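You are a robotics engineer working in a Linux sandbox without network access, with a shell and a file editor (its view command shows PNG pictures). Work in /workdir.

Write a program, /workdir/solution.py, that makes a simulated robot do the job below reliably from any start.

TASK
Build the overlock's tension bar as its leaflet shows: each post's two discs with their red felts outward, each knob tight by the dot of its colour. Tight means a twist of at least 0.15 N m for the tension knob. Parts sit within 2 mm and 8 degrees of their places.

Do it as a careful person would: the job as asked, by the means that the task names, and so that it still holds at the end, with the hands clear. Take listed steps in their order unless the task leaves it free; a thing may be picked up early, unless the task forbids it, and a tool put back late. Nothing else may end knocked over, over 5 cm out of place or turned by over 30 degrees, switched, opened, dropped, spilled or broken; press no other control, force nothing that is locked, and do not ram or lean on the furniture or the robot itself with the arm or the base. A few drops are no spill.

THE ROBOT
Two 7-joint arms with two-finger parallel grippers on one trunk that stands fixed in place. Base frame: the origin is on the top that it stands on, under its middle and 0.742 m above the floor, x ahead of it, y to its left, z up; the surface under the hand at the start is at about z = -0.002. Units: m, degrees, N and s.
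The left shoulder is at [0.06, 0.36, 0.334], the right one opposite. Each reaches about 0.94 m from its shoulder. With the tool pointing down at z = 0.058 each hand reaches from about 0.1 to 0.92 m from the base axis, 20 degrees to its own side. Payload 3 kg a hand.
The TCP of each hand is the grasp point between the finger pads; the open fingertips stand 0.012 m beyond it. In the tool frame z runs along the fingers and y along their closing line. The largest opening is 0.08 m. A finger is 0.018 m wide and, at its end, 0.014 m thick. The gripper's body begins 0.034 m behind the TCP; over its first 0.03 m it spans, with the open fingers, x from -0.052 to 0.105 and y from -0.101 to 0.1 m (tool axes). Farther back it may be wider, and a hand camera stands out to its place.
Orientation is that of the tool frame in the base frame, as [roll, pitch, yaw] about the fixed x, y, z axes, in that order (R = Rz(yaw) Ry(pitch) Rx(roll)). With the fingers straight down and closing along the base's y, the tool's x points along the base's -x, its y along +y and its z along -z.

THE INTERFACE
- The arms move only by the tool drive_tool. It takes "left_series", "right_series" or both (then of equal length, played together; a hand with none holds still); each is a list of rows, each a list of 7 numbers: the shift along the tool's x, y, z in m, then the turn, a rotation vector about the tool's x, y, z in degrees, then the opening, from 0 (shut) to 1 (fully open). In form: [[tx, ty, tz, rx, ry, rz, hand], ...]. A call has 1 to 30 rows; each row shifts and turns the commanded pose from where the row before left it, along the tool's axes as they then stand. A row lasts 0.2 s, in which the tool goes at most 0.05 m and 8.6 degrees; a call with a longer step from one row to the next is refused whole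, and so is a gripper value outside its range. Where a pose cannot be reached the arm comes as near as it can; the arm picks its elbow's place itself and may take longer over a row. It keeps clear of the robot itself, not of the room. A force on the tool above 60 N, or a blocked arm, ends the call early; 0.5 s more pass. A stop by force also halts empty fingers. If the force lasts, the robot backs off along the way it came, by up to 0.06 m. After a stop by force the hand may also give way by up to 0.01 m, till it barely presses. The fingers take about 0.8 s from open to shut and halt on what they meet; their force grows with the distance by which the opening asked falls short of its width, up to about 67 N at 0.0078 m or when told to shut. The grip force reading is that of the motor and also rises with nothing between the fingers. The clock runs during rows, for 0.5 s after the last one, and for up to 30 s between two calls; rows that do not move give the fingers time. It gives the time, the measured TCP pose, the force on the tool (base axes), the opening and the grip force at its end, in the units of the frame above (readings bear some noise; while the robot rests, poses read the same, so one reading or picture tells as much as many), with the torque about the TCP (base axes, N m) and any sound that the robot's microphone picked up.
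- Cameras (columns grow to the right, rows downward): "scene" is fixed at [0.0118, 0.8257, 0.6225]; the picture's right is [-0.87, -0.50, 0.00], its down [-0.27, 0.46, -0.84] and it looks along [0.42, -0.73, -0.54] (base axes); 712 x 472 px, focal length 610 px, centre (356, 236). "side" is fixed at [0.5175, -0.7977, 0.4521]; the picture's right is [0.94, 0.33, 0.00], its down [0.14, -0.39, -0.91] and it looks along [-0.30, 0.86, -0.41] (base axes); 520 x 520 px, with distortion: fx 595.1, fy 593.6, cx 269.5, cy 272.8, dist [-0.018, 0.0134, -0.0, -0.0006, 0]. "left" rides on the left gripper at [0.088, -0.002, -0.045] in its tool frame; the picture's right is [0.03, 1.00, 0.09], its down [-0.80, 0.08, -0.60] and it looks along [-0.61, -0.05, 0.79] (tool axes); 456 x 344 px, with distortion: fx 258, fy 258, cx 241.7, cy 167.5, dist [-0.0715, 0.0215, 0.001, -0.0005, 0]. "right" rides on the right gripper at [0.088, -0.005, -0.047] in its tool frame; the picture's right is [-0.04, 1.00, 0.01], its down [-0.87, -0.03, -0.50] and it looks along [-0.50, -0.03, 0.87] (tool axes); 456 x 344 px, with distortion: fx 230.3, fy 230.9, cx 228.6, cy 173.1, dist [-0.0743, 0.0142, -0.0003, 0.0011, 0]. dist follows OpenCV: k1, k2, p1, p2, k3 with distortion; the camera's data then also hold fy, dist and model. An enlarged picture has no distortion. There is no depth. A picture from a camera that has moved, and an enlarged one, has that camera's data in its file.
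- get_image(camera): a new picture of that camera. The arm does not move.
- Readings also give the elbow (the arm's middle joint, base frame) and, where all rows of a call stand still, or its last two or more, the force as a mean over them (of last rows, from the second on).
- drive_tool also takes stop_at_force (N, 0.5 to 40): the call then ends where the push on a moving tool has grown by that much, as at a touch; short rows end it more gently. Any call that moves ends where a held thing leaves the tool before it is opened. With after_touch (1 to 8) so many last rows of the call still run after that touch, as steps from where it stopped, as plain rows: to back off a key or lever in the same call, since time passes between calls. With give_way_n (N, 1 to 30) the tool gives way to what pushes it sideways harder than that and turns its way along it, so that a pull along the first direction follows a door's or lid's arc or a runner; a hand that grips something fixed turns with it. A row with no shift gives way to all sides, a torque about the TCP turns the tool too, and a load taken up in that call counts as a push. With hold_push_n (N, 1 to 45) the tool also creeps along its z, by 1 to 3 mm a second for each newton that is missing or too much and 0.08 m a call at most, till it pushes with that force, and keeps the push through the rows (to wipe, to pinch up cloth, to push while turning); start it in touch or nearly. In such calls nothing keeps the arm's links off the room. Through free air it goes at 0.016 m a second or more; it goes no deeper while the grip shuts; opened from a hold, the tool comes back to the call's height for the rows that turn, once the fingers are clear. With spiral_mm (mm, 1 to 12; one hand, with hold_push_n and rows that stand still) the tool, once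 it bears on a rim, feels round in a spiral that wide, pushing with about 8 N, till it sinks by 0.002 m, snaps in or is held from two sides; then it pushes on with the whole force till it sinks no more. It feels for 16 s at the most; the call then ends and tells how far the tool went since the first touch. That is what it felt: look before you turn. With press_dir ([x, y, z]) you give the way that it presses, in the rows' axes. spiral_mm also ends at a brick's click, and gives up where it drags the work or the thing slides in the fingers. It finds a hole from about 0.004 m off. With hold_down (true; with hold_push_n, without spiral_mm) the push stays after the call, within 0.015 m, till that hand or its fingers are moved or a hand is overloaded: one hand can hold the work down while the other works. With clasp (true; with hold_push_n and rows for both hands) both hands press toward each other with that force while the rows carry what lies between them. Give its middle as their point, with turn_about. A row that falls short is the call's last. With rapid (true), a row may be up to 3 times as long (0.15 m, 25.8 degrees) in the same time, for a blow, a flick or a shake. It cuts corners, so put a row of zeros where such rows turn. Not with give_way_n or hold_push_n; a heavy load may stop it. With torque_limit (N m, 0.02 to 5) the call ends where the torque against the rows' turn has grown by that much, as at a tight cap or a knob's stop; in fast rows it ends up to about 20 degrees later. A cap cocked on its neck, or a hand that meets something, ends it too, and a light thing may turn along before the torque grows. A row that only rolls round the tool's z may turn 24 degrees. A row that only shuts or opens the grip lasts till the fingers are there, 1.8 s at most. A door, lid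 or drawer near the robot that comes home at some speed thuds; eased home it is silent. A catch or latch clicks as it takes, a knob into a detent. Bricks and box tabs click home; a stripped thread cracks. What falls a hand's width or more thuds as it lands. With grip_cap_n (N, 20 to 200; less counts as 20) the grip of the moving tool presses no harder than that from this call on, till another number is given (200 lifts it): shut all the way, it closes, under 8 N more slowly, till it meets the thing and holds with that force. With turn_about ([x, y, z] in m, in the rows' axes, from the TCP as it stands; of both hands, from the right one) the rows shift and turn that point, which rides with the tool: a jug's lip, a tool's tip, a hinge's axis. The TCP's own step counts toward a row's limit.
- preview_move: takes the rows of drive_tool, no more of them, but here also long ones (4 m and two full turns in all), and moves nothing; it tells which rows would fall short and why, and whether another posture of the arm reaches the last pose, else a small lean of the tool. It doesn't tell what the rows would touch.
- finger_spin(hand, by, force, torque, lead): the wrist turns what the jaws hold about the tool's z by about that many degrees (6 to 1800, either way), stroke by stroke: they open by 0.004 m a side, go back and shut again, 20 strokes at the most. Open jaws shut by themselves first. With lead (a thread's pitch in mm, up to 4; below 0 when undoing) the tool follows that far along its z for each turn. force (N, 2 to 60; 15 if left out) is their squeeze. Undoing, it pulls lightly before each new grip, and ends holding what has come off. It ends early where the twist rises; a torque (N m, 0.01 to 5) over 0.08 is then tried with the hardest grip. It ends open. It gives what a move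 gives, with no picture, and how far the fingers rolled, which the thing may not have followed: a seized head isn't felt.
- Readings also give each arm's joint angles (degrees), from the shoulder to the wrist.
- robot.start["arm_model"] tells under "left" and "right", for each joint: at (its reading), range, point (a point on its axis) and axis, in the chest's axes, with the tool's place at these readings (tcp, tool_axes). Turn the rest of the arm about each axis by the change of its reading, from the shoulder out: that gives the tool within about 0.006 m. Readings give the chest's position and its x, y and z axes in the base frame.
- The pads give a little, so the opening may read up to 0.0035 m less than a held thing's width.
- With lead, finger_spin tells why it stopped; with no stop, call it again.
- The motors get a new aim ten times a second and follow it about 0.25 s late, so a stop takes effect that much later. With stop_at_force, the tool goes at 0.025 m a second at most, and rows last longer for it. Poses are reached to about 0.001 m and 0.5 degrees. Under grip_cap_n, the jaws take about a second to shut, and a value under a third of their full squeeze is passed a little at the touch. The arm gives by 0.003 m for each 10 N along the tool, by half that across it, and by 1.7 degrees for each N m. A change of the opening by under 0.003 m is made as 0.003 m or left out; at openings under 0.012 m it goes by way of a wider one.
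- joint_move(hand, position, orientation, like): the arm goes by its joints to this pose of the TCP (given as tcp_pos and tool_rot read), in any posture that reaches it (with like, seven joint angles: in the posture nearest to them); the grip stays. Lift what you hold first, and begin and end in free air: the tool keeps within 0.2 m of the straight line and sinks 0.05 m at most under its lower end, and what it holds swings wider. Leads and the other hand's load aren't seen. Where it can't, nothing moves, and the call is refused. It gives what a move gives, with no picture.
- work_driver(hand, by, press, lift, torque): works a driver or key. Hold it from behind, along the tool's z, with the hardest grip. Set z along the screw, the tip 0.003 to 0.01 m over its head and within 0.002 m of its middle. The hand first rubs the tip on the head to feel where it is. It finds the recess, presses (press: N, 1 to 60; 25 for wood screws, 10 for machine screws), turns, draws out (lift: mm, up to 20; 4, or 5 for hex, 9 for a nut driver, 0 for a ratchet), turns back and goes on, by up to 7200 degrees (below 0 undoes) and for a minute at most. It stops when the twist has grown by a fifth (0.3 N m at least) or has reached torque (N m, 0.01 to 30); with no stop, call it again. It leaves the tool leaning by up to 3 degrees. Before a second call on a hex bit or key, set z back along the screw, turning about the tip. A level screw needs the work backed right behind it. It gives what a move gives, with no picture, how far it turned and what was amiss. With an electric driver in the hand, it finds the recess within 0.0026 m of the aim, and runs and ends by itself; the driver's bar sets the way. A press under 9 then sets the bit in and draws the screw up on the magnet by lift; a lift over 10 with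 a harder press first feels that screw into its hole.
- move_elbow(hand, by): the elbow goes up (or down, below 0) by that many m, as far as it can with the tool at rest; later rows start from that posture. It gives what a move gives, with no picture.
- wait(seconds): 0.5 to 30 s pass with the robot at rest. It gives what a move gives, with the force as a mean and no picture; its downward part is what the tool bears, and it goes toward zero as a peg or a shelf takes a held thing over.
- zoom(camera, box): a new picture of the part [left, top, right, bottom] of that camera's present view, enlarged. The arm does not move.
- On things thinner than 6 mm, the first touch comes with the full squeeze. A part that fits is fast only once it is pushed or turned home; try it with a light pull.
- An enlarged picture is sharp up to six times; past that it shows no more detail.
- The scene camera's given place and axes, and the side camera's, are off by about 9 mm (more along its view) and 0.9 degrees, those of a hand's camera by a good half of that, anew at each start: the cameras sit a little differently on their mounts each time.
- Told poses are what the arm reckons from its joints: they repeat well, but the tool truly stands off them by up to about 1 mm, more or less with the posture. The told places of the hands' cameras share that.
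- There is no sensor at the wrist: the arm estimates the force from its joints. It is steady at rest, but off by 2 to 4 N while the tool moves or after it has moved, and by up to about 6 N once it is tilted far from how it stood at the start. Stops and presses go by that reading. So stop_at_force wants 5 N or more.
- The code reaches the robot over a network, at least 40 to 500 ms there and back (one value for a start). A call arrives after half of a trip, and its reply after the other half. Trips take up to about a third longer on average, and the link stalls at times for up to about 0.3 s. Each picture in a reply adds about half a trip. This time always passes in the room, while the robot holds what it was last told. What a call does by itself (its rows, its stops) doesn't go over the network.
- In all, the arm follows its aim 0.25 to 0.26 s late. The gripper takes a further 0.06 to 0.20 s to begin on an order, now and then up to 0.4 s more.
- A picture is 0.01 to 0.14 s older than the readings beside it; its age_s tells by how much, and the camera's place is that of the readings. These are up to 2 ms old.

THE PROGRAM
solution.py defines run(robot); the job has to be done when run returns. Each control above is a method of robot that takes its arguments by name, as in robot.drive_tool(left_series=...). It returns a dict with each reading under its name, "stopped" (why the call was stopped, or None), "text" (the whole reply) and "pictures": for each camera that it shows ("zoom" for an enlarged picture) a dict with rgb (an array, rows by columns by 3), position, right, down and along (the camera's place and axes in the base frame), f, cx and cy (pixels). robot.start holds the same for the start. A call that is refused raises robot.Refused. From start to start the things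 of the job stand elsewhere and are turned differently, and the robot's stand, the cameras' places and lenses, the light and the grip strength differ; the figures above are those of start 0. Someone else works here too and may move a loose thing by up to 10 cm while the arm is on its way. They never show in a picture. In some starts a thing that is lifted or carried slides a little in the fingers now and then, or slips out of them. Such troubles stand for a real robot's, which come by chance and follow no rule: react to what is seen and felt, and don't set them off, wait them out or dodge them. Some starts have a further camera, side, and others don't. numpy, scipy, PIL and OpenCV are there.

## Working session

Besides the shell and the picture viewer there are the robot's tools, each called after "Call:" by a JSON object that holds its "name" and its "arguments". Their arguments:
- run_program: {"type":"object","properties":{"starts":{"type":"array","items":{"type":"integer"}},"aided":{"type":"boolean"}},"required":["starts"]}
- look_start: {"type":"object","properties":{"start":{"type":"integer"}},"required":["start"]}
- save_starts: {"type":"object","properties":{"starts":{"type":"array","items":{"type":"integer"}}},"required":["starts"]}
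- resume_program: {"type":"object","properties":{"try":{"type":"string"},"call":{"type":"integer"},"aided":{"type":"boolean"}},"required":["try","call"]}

Start 0 reads:
t: 0.0
left_tcp_pos: [0.4615, 0.4878, 0.3111]
left_tool_rot: [-179.9, 0.0, -180.0]
left_wrist_force: [0.0, 0.0, 0.0]
left_wrist_torque: [0.0, 0.0, 0.0]
left_finger_gap: 0.08
left_gripper_force: 0.0
left_joint angles: [-18.4, -20.5, 0.7, 143.6, 0.3, 56.9, -17.9]
left_elbow: [0.0289, 0.3491, 0.659]
right_tcp_pos: [0.6052, -0.0041, 0.2991]
right_tool_rot: [180.0, -0.1, -180.0]
right_wrist_force: [0.0, 0.0, 0.0]
right_wrist_torque: [0.0, 0.0, 0.0]
right_finger_gap: 0.08
right_gripper_force: 0.2
right_joint angles: [30.2, 19.5, 3.3, 97.2, -1.2, 63.5, 33.9]
right_elbow: [0.2161, -0.2639, 0.604]
chest position: [0.0001, 0.0003, 0.334]
chest axes: [[1.0, -0.0001, 0.0], [0.0001, 1.0, 0.0], [0.0, 0.0, 1.0]]
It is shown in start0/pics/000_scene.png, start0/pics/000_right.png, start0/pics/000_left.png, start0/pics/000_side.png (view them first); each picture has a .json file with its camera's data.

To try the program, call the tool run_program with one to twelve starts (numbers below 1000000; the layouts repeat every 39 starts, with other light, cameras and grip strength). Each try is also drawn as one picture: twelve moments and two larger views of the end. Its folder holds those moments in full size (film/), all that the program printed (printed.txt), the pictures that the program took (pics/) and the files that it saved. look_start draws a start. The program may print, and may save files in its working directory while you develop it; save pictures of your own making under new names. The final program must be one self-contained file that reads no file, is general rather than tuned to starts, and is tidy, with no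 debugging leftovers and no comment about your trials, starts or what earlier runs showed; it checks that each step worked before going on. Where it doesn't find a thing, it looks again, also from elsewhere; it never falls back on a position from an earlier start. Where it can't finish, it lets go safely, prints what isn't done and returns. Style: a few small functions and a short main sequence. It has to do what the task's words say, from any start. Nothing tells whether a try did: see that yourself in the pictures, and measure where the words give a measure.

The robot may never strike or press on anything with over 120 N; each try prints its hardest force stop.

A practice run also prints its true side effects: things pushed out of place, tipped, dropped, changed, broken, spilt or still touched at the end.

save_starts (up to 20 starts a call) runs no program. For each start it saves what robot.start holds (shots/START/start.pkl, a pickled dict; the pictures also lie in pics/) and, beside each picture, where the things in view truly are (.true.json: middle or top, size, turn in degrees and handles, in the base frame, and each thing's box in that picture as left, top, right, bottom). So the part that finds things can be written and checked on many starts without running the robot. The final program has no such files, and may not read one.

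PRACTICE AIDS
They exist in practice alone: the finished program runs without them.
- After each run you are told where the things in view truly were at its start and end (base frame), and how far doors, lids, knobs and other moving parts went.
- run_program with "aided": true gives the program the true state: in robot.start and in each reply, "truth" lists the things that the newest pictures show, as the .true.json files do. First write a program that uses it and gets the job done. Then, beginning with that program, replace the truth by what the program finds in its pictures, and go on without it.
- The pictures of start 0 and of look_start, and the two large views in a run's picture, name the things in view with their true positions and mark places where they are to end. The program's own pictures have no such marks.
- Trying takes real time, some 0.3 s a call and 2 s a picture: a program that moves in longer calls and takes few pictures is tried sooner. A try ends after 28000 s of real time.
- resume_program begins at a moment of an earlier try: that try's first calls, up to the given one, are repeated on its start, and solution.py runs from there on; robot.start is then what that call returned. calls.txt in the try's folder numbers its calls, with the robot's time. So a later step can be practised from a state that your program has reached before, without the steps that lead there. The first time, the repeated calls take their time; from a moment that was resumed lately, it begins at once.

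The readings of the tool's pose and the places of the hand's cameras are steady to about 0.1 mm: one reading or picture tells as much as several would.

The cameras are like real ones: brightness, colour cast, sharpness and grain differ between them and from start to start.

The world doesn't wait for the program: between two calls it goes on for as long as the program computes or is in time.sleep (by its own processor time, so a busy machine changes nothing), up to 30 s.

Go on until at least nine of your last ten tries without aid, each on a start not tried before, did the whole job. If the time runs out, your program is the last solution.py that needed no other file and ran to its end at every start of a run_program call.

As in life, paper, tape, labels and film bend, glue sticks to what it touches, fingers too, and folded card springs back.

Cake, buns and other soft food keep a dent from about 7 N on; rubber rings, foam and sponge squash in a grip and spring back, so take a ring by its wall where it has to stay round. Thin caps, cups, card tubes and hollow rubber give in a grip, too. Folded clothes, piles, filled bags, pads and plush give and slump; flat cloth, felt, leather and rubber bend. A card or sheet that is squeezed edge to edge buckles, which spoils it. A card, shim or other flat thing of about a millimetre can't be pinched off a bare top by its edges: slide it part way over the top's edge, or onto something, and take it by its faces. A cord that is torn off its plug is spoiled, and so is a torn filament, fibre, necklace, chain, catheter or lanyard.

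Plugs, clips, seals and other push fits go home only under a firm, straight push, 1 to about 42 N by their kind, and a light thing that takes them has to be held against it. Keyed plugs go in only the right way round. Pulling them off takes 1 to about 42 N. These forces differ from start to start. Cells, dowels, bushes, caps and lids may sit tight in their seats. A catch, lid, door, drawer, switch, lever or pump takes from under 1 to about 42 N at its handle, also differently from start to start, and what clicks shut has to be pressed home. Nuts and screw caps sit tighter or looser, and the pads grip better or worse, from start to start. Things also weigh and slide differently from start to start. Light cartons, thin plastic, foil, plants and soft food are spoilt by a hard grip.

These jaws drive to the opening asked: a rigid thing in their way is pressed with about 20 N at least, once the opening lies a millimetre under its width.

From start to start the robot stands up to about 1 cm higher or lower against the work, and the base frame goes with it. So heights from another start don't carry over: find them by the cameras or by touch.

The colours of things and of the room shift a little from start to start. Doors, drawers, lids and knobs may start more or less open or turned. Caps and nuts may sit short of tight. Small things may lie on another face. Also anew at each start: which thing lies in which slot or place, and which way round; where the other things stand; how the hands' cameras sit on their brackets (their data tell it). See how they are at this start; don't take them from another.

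```bash
cd /workdir; ls -laR . | head -50; cat start0/pics/*.json; nproc; free -g
```

```text
.:
total 16
drwxr-xr-x  4 agent agent 4096 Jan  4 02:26 .
drwxr-xr-x 22 root  root  4096 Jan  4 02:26 ..
drwxr-xr-x  2 agent agent 4096 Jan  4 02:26 pics
drwxr-xr-x  3 agent agent 4096 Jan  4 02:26 start0

./pics:
total 8
drwxr-xr-x 2 agent agent 4096 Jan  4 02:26 .
drwxr-xr-x 4 agent agent 4096 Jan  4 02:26 ..

./start0:
total 12
drwxr-xr-x 3 agent agent 4096 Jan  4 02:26 .
drwxr-xr-x 4 agent agent 4096 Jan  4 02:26 ..
drwxr-xr-x 2 agent agent 4096 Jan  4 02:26 pics

./start0/pics:
total 1404
drwxr-xr-x 2 agent agent   4096 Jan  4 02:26 .
drwxr-xr-x 3 agent agent   4096 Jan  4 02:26 ..
-rw-r--r-- 1 agent agent    277 Jan  1  1970 000_left.json
-rw-r--r-- 1 agent agent 205054 Jan  1  1970 000_left.png
-rw-r--r-- 1 agent agent    278 Jan  1  1970 000_right.json
-rw-r--r-- 1 agent agent 202014 Jan  1  1970 000_right.png
-rw-r--r-- 1 agent agent    196 Jan  1  1970 000_scene.json
-rw-r--r-- 1 agent agent 543491 Jan  1  1970 000_scene.png
-rw-r--r-- 1 agent agent    272 Jan  1  1970 000_side.json
-rw-r--r-- 1 agent agent 453424 Jan  1  1970 000_side.png
{"position": [0.3734, 0.4861, 0.3558], "right": [-0.0295, 0.9955, -0.0895], "down": [0.796, 0.0775, 0.6002], "along": [0.6045, -0.0535, -0.7948], "f": 258.0, "cx": 241.7, "cy": 167.5, "fy": 258.0, "dist": [-0.0715, 0.0215, 0.001, -0.0005, 0], "model": "radial", "age_s": 0.084}{"position": [0.5165, -0.0097, 0.347], "right": [0.0442, 0.9989, -0.0124], "down": [0.8685, -0.0324, 0.4947], "along": [0.4938, -0.0326, -0.869], "f": 230.3, "cx": 228.6, "cy": 173.1, "fy": 230.9, "dist": [-0.0743, 0.0142, -0.0003, 0.0011, 0], "model": "radial", "age_s": 0.088}{"position": [0.0118, 0.8257, 0.6225], "right": [-0.8659, -0.5001, 0.0], "down": [-0.268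, 0.464, -0.8443], "along": [0.4223, -0.7311, -0.5358], "f": 610.2, "cx": 356.0, "cy": 236.0, "age_s": 0.09}{"position": [0.5175, -0.7977, 0.4521], "right": [0.945, 0.327, 0.0], "down": [0.1355, -0.3915, -0.9102], "along": [-0.2976, 0.8601, -0.4142], "f": 595.1, "cx": 269.5, "cy": 272.8, "fy": 593.6, "dist": [-0.018, 0.0134, -0.0, -0.0006, 0], "model": "radial", "age_s": 0.099}2
               total        used        free      shared  buff/cache   available
Mem:               3           0           3           0           0           3
Swap:              0           0           0
```

View /workdir/start0/pics/000_scene.png

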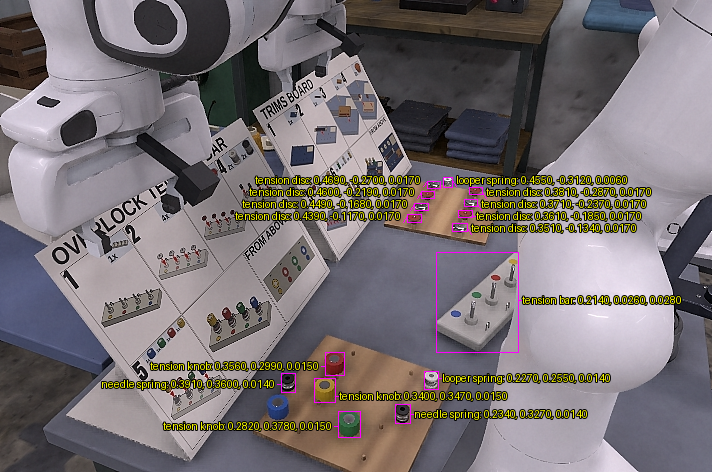

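View /workdir/start0/pics/000_right.png

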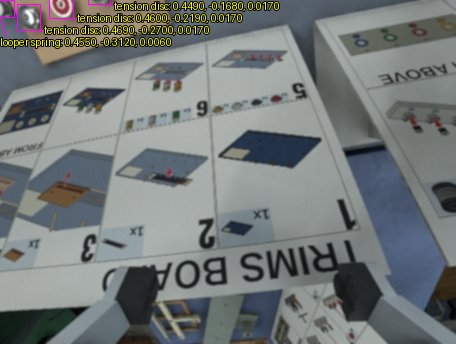

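View /workdir/start0/pics/000_left.png

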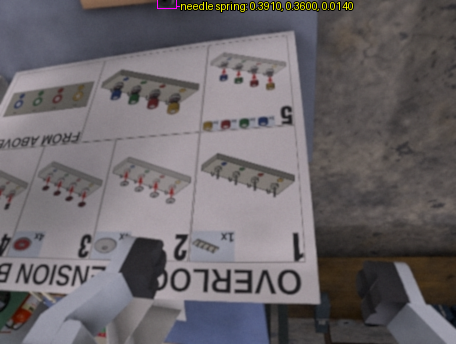

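View /workdir/start0/pics/000_side.png

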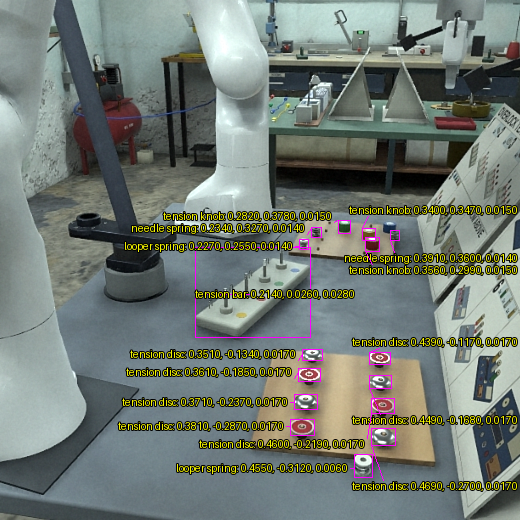

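Call:
{"name": "save_starts", "arguments": {"starts": [0,1,2,3,4,5,6,7,8,9,10,11,12,13,14,15,16,17,18,19]}}

```text
shots/0: start.pkl, pics/000_scene.true.json, pics/000_right.true.json, pics/000_left.true.json, pics/000_side.true.json
shots/1: start.pkl, pics/000_scene.true.json, pics/000_right.true.json, pics/000_left.true.json, pics/000_side.true.json
shots/2: start.pkl, pics/000_scene.true.json, pics/000_right.true.json, pics/000_left.true.json, pics/000_side.true.json
shots/3: start.pkl, pics/000_scene.true.json, pics/000_right.true.json, pics/000_left.true.json, pics/000_side.true.json
shots/4: start.pkl, pics/000_scene.true.json, pics/000_right.true.json, pics/000_left.true.json, pics/000_side.true.json
shots/5: start.pkl, pics/000_scene.true.json, pics/000_right.true.json, pics/000_left.true.json, pics/000_side.true.json
shots/6: start.pkl, pics/000_scene.true.json, pics/000_right.true.json, pics/000_left.true.json, pics/000_side.true.json
shots/7: start.pkl, pics/000_scene.true.json, pics/000_right.true.json, pics/000_left.true.json, pics/000_side.true.json
shots/8: start.pkl, pics/000_scene.true.json, pics/000_right.true.json, pics/000_left.true.json, pics/000_side.true.json
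shots/9: start.pkl, pics/000_scene.true.json, pics/000_right.true.json, pics/000_left.true.json, pics/000_side.true.json
shots/10: start.pkl, pics/000_scene.true.json, pics/000_right.true.json, pics/000_left.true.json, pics/000_side.true.json
shots/11: start.pkl, pics/000_scene.true.json, pics/000_right.true.json, pics/000_left.true.json, pics/000_side.true.json
shots/12: start.pkl, pics/000_scene.true.json, pics/000_right.true.json, pics/000_left.true.json, pics/000_side.true.json
shots/13: start.pkl, pics/000_scene.true.json, pics/000_right.true.json, pics/000_left.true.json, pics/000_side.true.json
shots/14: start.pkl, pics/000_scene.true.json, pics/000_right.true.json, pics/000_left.true.json, pics/000_side.true.json
shots/15: start.pkl, pics/000_scene.true.json, pics/000_right.true.json, pics/000_left.true.json, pics/000_side.true.json
shots/16: start.pkl, pics/000_scene.true.json, pics/000_right.true.json, pics/000_left.true.json, pics/000_side.true.json
shots/17: start.pkl, pics/000_scene.true.json, pics/000_right.true.json, pics/000_left.true.json, pics/000_side.true.json
shots/18: start.pkl, pics/000_scene.true.json, pics/000_right.true.json, pics/000_left.true.json, pics/000_side.true.json
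shots/19: start.pkl, pics/000_scene.true.json, pics/000_right.true.json, pics/000_left.true.json, pics/000_side.true.json
```

```bash
cd /workdir; cat > solution.py <<'EOF'
import pickle
def run(robot):
    s = robot.start
    print({k: v for k, v in s.items() if k not in ('pictures',)})
    for cam, box in [("scene",[30,110,340,470]),("scene",[140,140,260,280]),("scene",[190,210,330,380]),("scene",[110,300,250,440]),("scene",[420,240,540,360]),("scene",[250,330,450,470]),
                     ("left",[0,30,330,300]),("left",[0,140,110,260]),("left",[100,140,220,260]),("left",[190,40,310,140]),("left",[0,50,210,150]),
                     ("side",[190,240,320,340]),("side",[280,340,410,480]),("side",[290,340,340,390]),("side",[290,210,410,260])]:
        r = robot.zoom(camera=cam, box=box)
        print(r['text'])
        print({k:(v if k!='rgb' else v.shape) for k,v in r['pictures']['zoom'].items()})
EOF
```

```text
(no output)
```

Call:
{"name": "run_program", "arguments": {"starts": [0], "aided": true}}

```text
start 0: the program ran to its end; ended at 4 s after 15 calls; force stops 0; side effects: none; picture: runs/002_start0/film.png
truly, at the start (base frame, m): tension bar middle [0.214, 0.026, 0.028], turned 81.0 degrees; tension disc middle [0.351, -0.134, 0.017], turned -83.0 degrees; tension disc middle [0.439, -0.117, 0.017], turned 107.0 degrees; needle spring middle [0.391, 0.36, 0.014], turned -153.0 degrees; tension disc middle [0.449, -0.168, 0.017], turned -70.0 degrees; tension disc middle [0.361, -0.185, 0.017], turned 99.0 degrees; needle spring middle [0.234, 0.327, 0.014], turned 43.0 degrees; tension disc middle [0.371, -0.237, 0.017], turned -80.0 degrees; tension disc middle [0.46, -0.219, 0.017], turned -91.0 degrees; looper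 spring middle [0.227, 0.255, 0.014], turned -56.0 degrees; tension disc middle [0.469, -0.27, 0.017], turned 97.0 degrees; tension disc middle [0.381, -0.287, 0.017], turned -86.0 degrees; looper spring middle [0.455, -0.312, 0.006], turned 19.0 degrees; tension knob middle [0.34, 0.347, 0.015], turned -105.0 degrees; tension knob middle [0.356, 0.299, 0.015], turned 167.0 degrees; tension knob middle [0.282, 0.378, 0.015], turned 3.0 degrees
truly, at the end (base frame, m): tension bar middle [0.214, 0.026, 0.028], turned 81.0 degrees; tension disc middle [0.351, -0.134, 0.017], turned -83.0 degrees; tension disc middle [0.439, -0.117, 0.017], turned 107.0 degrees; needle spring middle [0.391, 0.36, 0.014], turned -153.0 degrees; tension disc middle [0.449, -0.168, 0.017], turned -70.0 degrees; tension disc middle [0.361, -0.185, 0.017], turned 99.0 degrees; needle spring middle [0.234, 0.327, 0.014], turned 43.0 degrees; tension disc middle [0.371, -0.237, 0.017], turned -80.0 degrees; tension disc middle [0.46, -0.219, 0.017], turned -91.0 degrees; looper spring middle [0.227, 0.255, 0.014], turned -56.0 degrees; tension disc middle [0.469, -0.27, 0.017], turned 97.0 degrees; tension disc middle [0.381, -0.287, 0.017], turned -86.0 degrees; looper spring middle [0.455, -0.312, 0.006], turned 19.0 degrees; tension knob middle [0.34, 0.347, 0.015], turned -105.0 degrees; tension knob middle [0.356, 0.299, 0.015], turned 167.0 degrees; tension knob middle [0.282, 0.378, 0.015], turned 3.0 degrees
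.6045, -0.0534, -0.7948]), 'f': 313.1, 'cx': 312.1, 'cy': 177.2, 'age_s': 0.094, 'rgb': (347, 456, 3)}
2.74 times; it has an f, cx and cy of its own
{'position': array([0.3733, 0.4861, 0.3558]), 'right': array([-0.0296,  0.9955, -0.0895]), 'down': array([0.796 , 0.0777, 0.6002]), 'along': array([ 0.6045, -0.0534, -0.7948]), 'f': 708.1, 'cx': 706.0, 'cy': 79.9, 'age_s': 0.092, 'rgb': (347, 456, 3)}
2.82 times; it has an f, cx and cy of its own
{'position': array([0.3733, 0.4861, 0.3558]), 'right': array([-0.0296,  0.9955, -0.0895]), 'down': array([0.796 , 0.0777, 0.6002]), 'along': array([ 0.6045, -0.0534, -0.7948]), 'f': 726.9, 'cx': 463.4, 'cy': 79.3, 'age_s': 0.099, 'rgb': (347, 456, 3)}
3.37 times; it has an f, cx and cy of its own
{'position': array([0.3733, 0.4861, 0.3558]), 'right': array([-0.0296,  0.9955, -0.0895]), 'down': array([0.796 , 0.0777, 0.6002]), 'along': array([ 0.6046, -0.0534, -0.7948]), 'f': 868.8, 'cx': 198.9, 'cy': 439.4, 'age_s': 0.097, 'rgb': (347, 456, 3)}
2.04 times; it has an f, cx and cy of its own
{'position': array([0.3733, 0.4861, 0.3558]), 'right': array([-0.0296,  0.9955, -0.0895]), 'down': array([0.796 , 0.0776, 0.6002]), 'along': array([ 0.6045, -0.0534, -0.7948]), 'f': 525.4, 'cx': 520.4, 'cy': 318.1, 'age_s': 0.105, 'rgb': (347, 456, 3)}
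4.00 times; it has an f, cx and cy of its own
{'position': array([ 0.5175, -0.7977,  0.4521]), 'right': array([0.945, 0.327, 0.   ]), 'down': array([ 0.1355, -0.3915, -0.9102]), 'along': array([-0.2976,  0.8601, -0.4142]), 'f': 2380.0, 'cx': 317.9, 'cy': 191.0, 'age_s': 0.085, 'rgb': (520, 520, 3)}
3.69 times; it has an f, cx and cy of its own
{'position': array([ 0.5175, -0.7977,  0.4521]), 'right': array([0.945, 0.327, 0.   ]), 'down': array([ 0.1355, -0.3915, -0.9102]), 'along': array([-0.2976,  0.8601, -0.4142]), 'f': 2195.6, 'cx': -19.6, 'cy': -248.8, 'age_s': 0.079, 'rgb': (520, 520, 3)}
10.35 times; it has an f, cx and cy of its own
{'position': array([ 0.5175, -0.7977,  0.4521]), 'right': array([0.945, 0.327, 0.   ]), 'down': array([ 0.1355, -0.3915, -0.9102]), 'along': array([-0.2976,  0.8601, -0.4142]), 'f': 6158.3, 'cx': -211.1, 'cy': -697.5, 'age_s': 0.11, 'rgb': (520, 520, 3)}
4.33 times; it has an f, cx and cy of its own
{'position': array([ 0.5175, -0.7977,  0.4521]), 'right': array([0.945, 0.327, 0.   ]), 'down': array([ 0.1355, -0.3915, -0.9102]), 'along': array([-0.2976,  0.8601, -0.4142]), 'f': 2574.3, 'cx': -88.7, 'cy': 423.9, 'age_s': 0.094, 'rgb': (520, 520, 3)}
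```

```bash
cd /workdir; ls -R runs/002_start0; head -c 9000 runs/002_start0/printed.txt; echo; cat shots/0/pics/000_scene.true.json
```

```text
runs/002_start0:
calls.txt
film
film.png
pics
printed.txt
solution.py

runs/002_start0/film:
00_0s.png
01_0s.png
02_0s.png
03_0s.png
04_0s.png
05_0s.png
06_4s.png
07_4s.png
08_4s.png
09_4s.png
10_4s.png
11_4s.png

runs/002_start0/pics:
000_left.json
000_left.png
000_right.json
000_right.png
000_scene.json
000_scene.png
000_side.json
000_side.png
001_zoom.json
001_zoom.png
002_zoom.json
002_zoom.png
003_zoom.json
003_zoom.png
004_zoom.json
004_zoom.png
005_zoom.json
005_zoom.png
006_zoom.json
006_zoom.png
007_zoom.json
007_zoom.png
008_zoom.json
008_zoom.png
009_zoom.json
009_zoom.png
010_zoom.json
010_zoom.png
011_zoom.json
011_zoom.png
012_zoom.json
012_zoom.png
013_zoom.json
013_zoom.png
014_zoom.json
014_zoom.png
015_zoom.json
015_zoom.png
{'stopped': None, 'text': 't: 0.0\nleft_tcp_pos: [0.4615, 0.4878, 0.3111]\nleft_tool_rot: [-179.9, 0.0, -180.0]\nleft_wrist_force: [0.0, 0.0, 0.0]\nleft_wrist_torque: [0.0, 0.0, 0.0]\nleft_finger_gap: 0.08\nleft_gripper_force: 0.0\nleft_joint angles: [-18.4, -20.5, 0.7, 143.6, 0.3, 56.9, -17.9]\nleft_elbow: [0.0289, 0.3491, 0.659]\nright_tcp_pos: [0.6052, -0.0041, 0.2991]\nright_tool_rot: [180.0, -0.1, -180.0]\nright_wrist_force: [0.0, 0.0, 0.0]\nright_wrist_torque: [0.0, 0.0, 0.0]\nright_finger_gap: 0.08\nright_gripper_force: 0.2\nright_joint angles: [30.2, 19.5, 3.3, 97.2, -1.2, 63.5, 33.9]\nright_elbow: [0.2161, -0.2639, 0.604]\nchest position: [0.0001, 0.0003, 0.334]\nchest axes: [[1.0, -0.0001, 0.0], [0.0001, 1.0, 0.0], [0.0, 0.0, 1.0]]', 't': 0.0, 'left_tcp_pos': [0.4615, 0.4878, 0.3111], 'left_tool_rot': [-179.9, 0.0, -180.0], 'left_wrist_force': [0.0, 0.0, 0.0], 'left_wrist_torque':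 [0.0, 0.0, 0.0], 'left_finger_gap': 0.08, 'left_gripper_force': 0.0, 'left_joint angles': [-18.4, -20.5, 0.7, 143.6, 0.3, 56.9, -17.9], 'left_elbow': [0.0289, 0.3491, 0.659], 'right_tcp_pos': [0.6052, -0.0041, 0.2991], 'right_tool_rot': [180.0, -0.1, -180.0], 'right_wrist_force': [0.0, 0.0, 0.0], 'right_wrist_torque': [0.0, 0.0, 0.0], 'right_finger_gap': 0.08, 'right_gripper_force': 0.2, 'right_joint angles': [30.2, 19.5, 3.3, 97.2, -1.2, 63.5, 33.9], 'right_elbow': [0.2161, -0.2639, 0.604], 'chest position': [0.0001, 0.0003, 0.334], 'chest axes': [[1.0, -0.0001, 0.0], [0.0001, 1.0, 0.0], [0.0, 0.0, 1.0]], 'truth': [{'name': 'tension bar', 'centre': [0.214, 0.026, 0.028], 'size': [0.256, 0.078, 0.06], 'yaw': 81.0, 'tilt': 0, 'foot_top_z': [-0.002, 0.058]}, {'name': 'tension disc', 'centre': [0.351, -0.134, 0.017], 'size': [0.027, 0.027, 0.004], 'yaw': -83.0, 'tilt': 0, 'foot_top_z': [0.015, 0.019]}, {'name': 'tension disc', 'centre': [0.439, -0.117, 0.017], 'size': [0.027, 0.027, 0.004], 'yaw': 107.0, 'tilt': 180, 'foot_top_z': [0.015, 0.019]}, {'name': 'needle spring', 'centre': [0.391, 0.36, 0.014], 'size': [0.018, 0.018, 0.016], 'yaw': -153.0, 'tilt': 0, 'foot_top_z': [0.006, 0.022]}, {'name': 'tension disc', 'centre': [0.449, -0.168, 0.017], 'size': [0.027, 0.027, 0.004], 'yaw': -70.0, 'tilt': 0, 'foot_top_z': [0.015, 0.019]}, {'name': 'tension disc', 'centre': [0.361, -0.185, 0.017], 'size': [0.027, 0.027, 0.004], 'yaw': 99.0, 'tilt': 180, 'foot_top_z': [0.015, 0.019]}, {'name': 'needle spring', 'centre': [0.234, 0.327, 0.014], 'size': [0.018, 0.018, 0.016], 'yaw': 43.0, 'tilt': 0, 'foot_top_z': [0.006, 0.022]}, {'name': 'tension disc', 'centre': [0.371, -0.237, 0.017], 'size': [0.027, 0.027, 0.004], 'yaw': -80.0, 'tilt': 0, 'foot_top_z': [0.015, 0.019]}, {'name':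 'tension disc', 'centre': [0.46, -0.219, 0.017], 'size': [0.027, 0.027, 0.004], 'yaw': -91.0, 'tilt': 180, 'foot_top_z': [0.015, 0.019]}, {'name': 'looper spring', 'centre': [0.227, 0.255, 0.014], 'size': [0.018, 0.018, 0.016], 'yaw': -56.0, 'tilt': 0, 'foot_top_z': [0.006, 0.022]}, {'name': 'tension disc', 'centre': [0.469, -0.27, 0.017], 'size': [0.027, 0.027, 0.004], 'yaw': 97.0, 'tilt': 0, 'foot_top_z': [0.015, 0.019]}, {'name': 'tension disc', 'centre': [0.381, -0.287, 0.017], 'size': [0.027, 0.027, 0.004], 'yaw': -86.0, 'tilt': 180, 'foot_top_z': [0.015, 0.019]}, {'name': 'looper spring', 'centre': [0.455, -0.312, 0.006], 'size': [0.018, 0.018, 0.016], 'yaw': 19.0, 'tilt': 0, 'foot_top_z': [-0.002, 0.014]}, {'name': 'tension knob', 'centre': [0.34, 0.347, 0.015], 'size': [0.027, 0.026, 0.019], 'yaw': -105.0, 'tilt': 0, 'foot_top_z': [0.006, 0.024]}, {'name': 'tension knob', 'centre': [0.356, 0.299, 0.015], 'size': [0.027, 0.026, 0.019], 'yaw': 167.0, 'tilt': 0, 'foot_top_z': [0.006, 0.024]}, {'name': 'tension knob', 'centre': [0.282, 0.378, 0.015], 'size': [0.027, 0.026, 0.019], 'yaw': 3.0, 'tilt': 0, 'foot_top_z': [0.006, 0.024]}], 'arm_model': {'left': {'at': [-18.4, -20.49, 0.67, 143.6, 0.33, 56.94, -17.94], 'range': [[-164.0, 164.0], [-99.0, 99.0], [-164.0, 164.0], [6.0, 174.0], [-164.0, 164.0], [-33.0, 179.0], [-209.0, 119.0]], 'point': [[0.06, 0.36, 0.0], [0.06, 0.36, 0.0], [-0.045, 0.3251, 0.296], [0.0287, 0.3486, 0.3249], [0.3777, 0.4611, 0.1843], [0.3777, 0.4611, 0.1843], [0.4614, 0.4881, 0.0772]], 'axis': [[0.0, 0.0, -1.0], [-0.3157, 0.9489, 0.0], [0.3322, 0.1105, -0.9367], [-0.3053, 0.9522, 0.0041], [-0.797, -0.2579, 0.5462], [-0.3083, 0.9513, -0.0008], [0.0005, 0.001, 1.0]], 'slides': [False, False, False, False, False, False, False], 'tcp': [0.4613, 0.488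, -0.0228], 'tool_axes': [[-1.0, -0.0004, 0.0005], [-0.0004, 1.0, -0.001], [-0.0005, -0.001, -1.0]]}, 'right': {'at': [30.24, 19.47, 3.3, 97.15, -1.22, 63.47, 33.87], 'range': [[-164.0, 164.0], [-99.0, 99.0], [-164.0, 164.0], [6.0, 174.0], [-164.0, 164.0], [-33.0, 179.0], [-209.0, 119.0]], 'point': [[0.06, -0.36, 0.0], [0.06, -0.36, 0.0], [0.151, -0.3069, 0.298], [0.2157, -0.2637, 0.2705], [0.5323, -0.053, 0.1724], [0.5323, -0.053, 0.1724], [0.6052, -0.004, 0.0653]], 'axis': [[0.0, 0.0, 1.0], [-0.5037, 0.8639, 0.0], [0.288, 0.1679, 0.9428], [-0.5498, 0.8351, 0.0192], [0.7421, 0.4989, -0.4476], [-0.5578, 0.83, 0.0002], [-0.001, -0.0004, -1.0]], 'slides': [False, False, False, False, False, False, False], 'tcp': [0.6051, -0.004, -0.0347], 'tool_axes': [[-1.0, -0.0005, 0.001], [-0.0005, 1.0, -0.0004], [-0.001, -0.0004, -1.0]]}}}
1.31 times; it has an f, cx and cy of its own
{'position': array([0.0118, 0.8257, 0.6225]), 'right': array([-0.8659, -0.5001,  0.    ]), 'down': array([-0.268 ,  0.464 , -0.8443]), 'along': array([ 0.4223, -0.7311, -0.5358]), 'f': 800.0, 'cx': 466.8, 'cy': 165.2, 'age_s': 0.101, 'rgb': (472, 712, 3)}
3.37 times; it has an f, cx and cy of its own
{'position': array([0.0118, 0.8257, 0.6225]), 'right': array([-0.8659, -0.5001,  0.    ]), 'down': array([-0.268 ,  0.464 , -0.8443]), 'along': array([ 0.4223, -0.7311, -0.5358]), 'f': 2057.2, 'cx': 881.9, 'cy': 323.7, 'age_s': 0.108, 'rgb': (472, 712, 3)}
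2.78 times; it has an f, cx and cy of its own
{'position': array([0.0118, 0.8257, 0.6225]), 'right': array([-0.8659, -0.5001,  0.    ]), 'down': array([-0.268 ,  0.464 , -0.8443]), 'along': array([ 0.4223, -0.7311, -0.5358]), 'f': 1694.2, 'cx': 622.5, 'cy': 72.2, 'age_s': 0.09, 'rgb': (472, 712, 3)}
3.37 times; it has an f, cx and cy of its own
{'position': array([0.0118, 0.8257, 0.6225]), 'right': array([-0.8659, -0.5001,  0.    ]), 'down': array([-0.268 ,  0.464 , -0.8443]), 'along': array([ 0.4223, -0.7311, -0.5358]), 'f': 2057.2, 'cx': 949.4, 'cy': -215.8, 'age_s': 0.088, 'rgb': (472, 712, 3)}
3.93 times; it has an f, cx and cy of its own
{'position': array([0.0118, 0.8257, 0.6225]), 'right': array([-0.8659, -0.5001,  0.    ]), 'down': array([-0.268 ,  0.464 , -0.8443]), 'along': array([ 0.4223, -0.7311, -0.5358]), 'f': 2400.1, 'cx': -131.7, 'cy': -15.7, 'age_s': 0.095, 'rgb': (472, 712, 3)}
3.37 times; it has an f, cx and cy of its own
{'position': array([0.0118, 0.8257, 0.6225]), 'right': array([-0.8659, -0.5001,  0.    ]), 'down': array([-0.268 ,  0.464 , -0.8443]), 'along': array([ 0.4223, -0.7311, -0.5358]), 'f': 2057.2, 'cx': 376.2, 'cy': -316.9, 'age_s': 0.113, 'rgb': (472, 712, 3)}
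1.21 times; it has an f, cx and cy of its own
{'position': array([0.3733, 0.4861, 0.3558]), 'right': array([-0.0296,  0.9955, -0.0895]), 'down': array([0.796 , 0.0777, 0.6002]), 'along': array([ 0.6045, -0.0534, -0.7948]), 'f': 313.1, 'cx': 312.1, 'cy': 177.2, 'age_s': 0.094, 'rgb': (347, 456, 3)}
2.74 times; it has an f, cx and cy of its own
{'position': array([0.3733, 0.4861, 0.3558]), 'right': array([-0.0296,  0.9955, -0.0895]), 'down': array([0.796 , 0.0777, 0.6002]), 'along': array([ 0.6045, -0.0534, -0.7948]), 'f': 708.1, 'cx': 706.0, 'cy': 79.9, 'age_s': 0.092, 'rgb': (347, 456, 3)}
2.82 times; it has an f, cx and cy of its own
{'position': array([0.3733, 0.4861, 0.3558]), 'right': array([-0.0296,  0.9955, -0.0895]), 'down': array([0.796 , 0.0777, 0.6002]), 'along': array([ 0.6045, -0.0534, -0.7948]), 'f': 726.9, 'cx': 463.4, 'cy': 79.3, 'age_s': 0.099, 'rgb': (347, 456, 3)}
3.37 times; it has an f, cx and cy of its own
{'position': array([0.3733, 0.4861, 0.3558]), 'right': array([-0.0296,  0.9955, -0.0895]), 'down': array([0.796 , 0.0777, 0.6002]), 'along': array([ 0.6046, -0.0534, -0.7948]), 'f': 868.8, 'cx': 198.9, 'cy': 439.4, 'age_s': 0.097, 'rgb': (347, 456, 3)}
2.04 times; it has an f, cx and cy of its own
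{'position': array([0.3733, 0.4861, 0.3558]), 'right': array([-0.0296,  0.9955, -0.0895]), 'down': array([0.796 , 0.0776, 0.6002]), 'along': array([ 0.6045, -0.0534, -0.7948]), 'f': 525.4, 'cx': 520.4, 'cy': 318.1, 'age_s': 0.105, 'rgb': (347, 456, 3)}
4.00 times; it has an f, cx and cy of its own
{'position': array([ 0.5175, -0.7977,  0.4521]), 'right': array([0.945, 0.327, 0.   ]), 'down': array([ 0.1355, -0.3915, -0.9102]), 'along': array([-0.2976,  0.8601, -0.4142]), 'f': 2380.0, 'cx': 317.9, 'cy': 191.0, 'age_s': 0.085, 'rgb': (520, 520, 3)}
3.69 times; it has an f, cx and cy of its o
{"time_s": 0.0, "things": [{"name": "tension bar", "centre": [0.214, 0.026, 0.028], "size": [0.256, 0.078, 0.06], "yaw": 81.0, "tilt": 0, "foot_top_z": [-0.002, 0.058], "box": [436, 252, 518, 352]}, {"name": "tension disc", "centre": [0.351, -0.134, 0.017], "size": [0.027, 0.027, 0.004], "yaw": -83.0, "tilt": 0, "foot_top_z": [0.015, 0.019], "box": [452, 223, 467, 231]}, {"name": "tension disc", "centre": [0.439, -0.117, 0.017], "size": [0.027, 0.027, 0.004], "yaw": 107.0, "tilt": 180, "foot_top_z": [0.015, 0.019], "box": [407, 214, 421, 222]}, {"name": "needle spring", "centre": [0.391, 0.36, 0.014], "size": [0.018, 0.018, 0.016], "yaw": -153.0, "tilt": 0, "foot_top_z": [0.006, 0.022], "box": [281, 373, 295, 392]}, {"name": "tension disc", "centre": [0.449, -0.168, 0.017], "size": [0.027, 0.027, 0.004], "yaw": -70.0, "tilt": 0, "foot_top_z": [0.015, 0.019], "box": [414, 203, 428, 210]}, {"name": "tension disc", "centre": [0.361, -0.185, 0.017], "size": [0.027, 0.027, 0.004], "yaw": 99.0, "tilt": 180, "foot_top_z": [0.015, 0.019], "box": [458, 210, 472, 217]}, {"name": "needle spring", "centre": [0.234, 0.327, 0.014], "size": [0.018, 0.018, 0.016], "yaw": 43.0, "tilt": 0, "foot_top_z":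 [0.006, 0.022], "box": [395, 404, 410, 423]}, {"name": "tension disc", "centre": [0.371, -0.237, 0.017], "size": [0.027, 0.027, 0.004], "yaw": -80.0, "tilt": 0, "foot_top_z": [0.015, 0.019], "box": [464, 199, 477, 206]}, {"name": "tension disc", "centre": [0.46, -0.219, 0.017], "size": [0.027, 0.027, 0.004], "yaw": -91.0, "tilt": 180, "foot_top_z": [0.015, 0.019], "box": [421, 191, 434, 198]}, {"name": "looper spring", "centre": [0.227, 0.255, 0.014], "size": [0.018, 0.018, 0.016], "yaw": -56.0, "tilt": 0, "foot_top_z": [0.006, 0.022], "box": [424, 371, 438, 389]}, {"name": "tension disc", "centre": [0.469, -0.27, 0.017], "size": [0.027, 0.027, 0.004], "yaw": 97.0, "tilt": 0, "foot_top_z": [0.015, 0.019], "box": [427, 181, 440, 188]}, {"name": "tension disc", "centre": [0.381, -0.287, 0.017], "size": [0.027, 0.027, 0.004], "yaw": -86.0, "tilt": 180, "foot_top_z": [0.015, 0.019], "box": [469, 187, 482, 194]}, {"name": "looper spring", "centre": [0.455, -0.312, 0.006], "size": [0.018, 0.018, 0.016], "yaw": 19.0, "tilt": 0, "foot_top_z": [-0.002, 0.014], "box": [443, 177, 452, 187]}, {"name": "tension knob", "centre": [0.34, 0.347, 0.015], "size": [0.027, 0.026, 0.019], "yaw": -105.0, "tilt": 0, "foot_top_z": [0.006, 0.024], "box": [314, 378, 335, 402]}, {"name": "tension knob", "centre": [0.356, 0.299, 0.015], "size": [0.027, 0.026, 0.019], "yaw": 167.0, "tilt": 0, "foot_top_z": [0.006, 0.024], "box": [325, 352, 344, 375]}, {"name": "tension knob", "centre": [0.282, 0.378, 0.015], "size": [0.027, 0.026, 0.019], "yaw": 3.0, "tilt": 0, "foot_top_z": [0.006, 0.024], "box": [338, 411, 360, 437]}]}
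```

View /workdir/runs/002_start0/film.png

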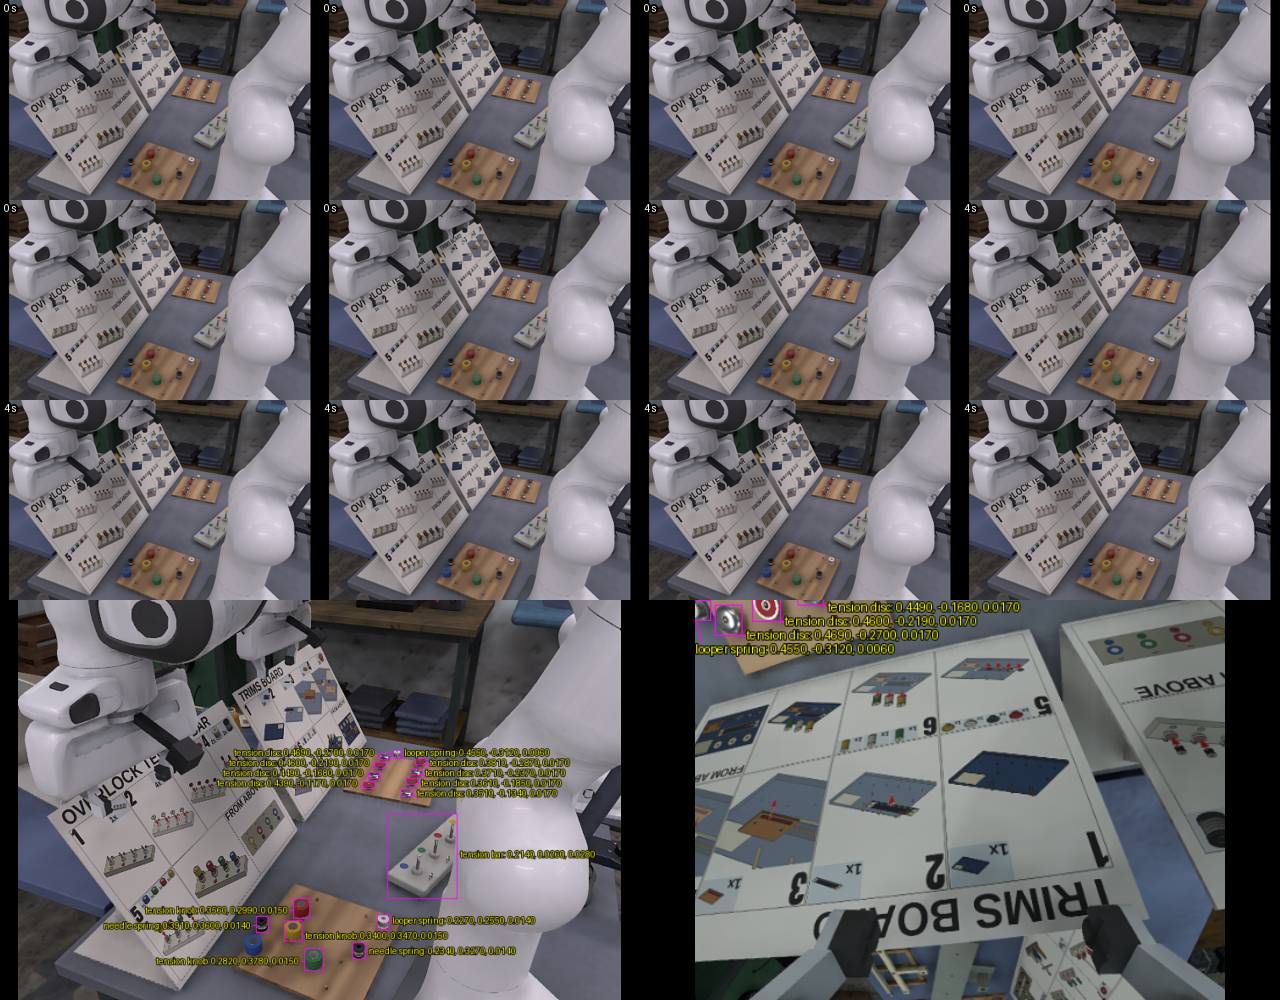

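```bash
cd /workdir; mkdir -p tools tmp; cat > tools/mont.py <<'EOF'
import sys, cv2, numpy as np
def mont(files, out, cols=3, rot=False, scale=1.0, label=True):
    ims=[]
    for f in files:
        im=cv2.imread(f) if isinstance(f,str) else f
        if rot: im=np.ascontiguousarray(im[::-1,::-1])
        if scale!=1: im=cv2.resize(im,None,fx=scale,fy=scale,interpolation=cv2.INTER_AREA if scale<1 else cv2.INTER_CUBIC)
        if label and isinstance(f,str): cv2.putText(im,'/'.join(f.split('/')[-3:]).replace('pics/','').replace('.png',''),(3,12),0,0.4,(0,255,255),1)
        ims.append(im)
    H=max(i.shape[0] for i in ims);W=max(i.shape[1] for i in ims)
    rows=(len(ims)+cols-1)//cols
    M=np.zeros((rows*H,cols*W,3),np.uint8)
    for k,i in enumerate(ims):
        M[k//cols*H:k//cols*H+i.shape[0],k%cols*W:k%cols*W+i.shape[1]]=i
    cv2.imwrite(out,M)
if __name__=='__main__':
    import argparse
    p=argparse.ArgumentParser();p.add_argument('out');p.add_argument('files',nargs='+');p.add_argument('-c',type=int,default=3);p.add_argument('-r',action='store_true');p.add_argument('-s',type=float,default=1)
    a=p.parse_args();mont(a.files,a.out,a.c,a.r,a.s)
EOF
P=runs/002_start0/pics; python3 tools/mont.py tmp/a.png $P/00[1-6]_zoom.png -c 2;python3 tools/mont.py tmp/b.png $P/00[7-9]_zoom.png $P/01[01]_zoom.png -c 3 -r; python3 tools/mont.py tmp/c.png $P/01[2-5]_zoom.png -c 2
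```

```text
(no output)
```

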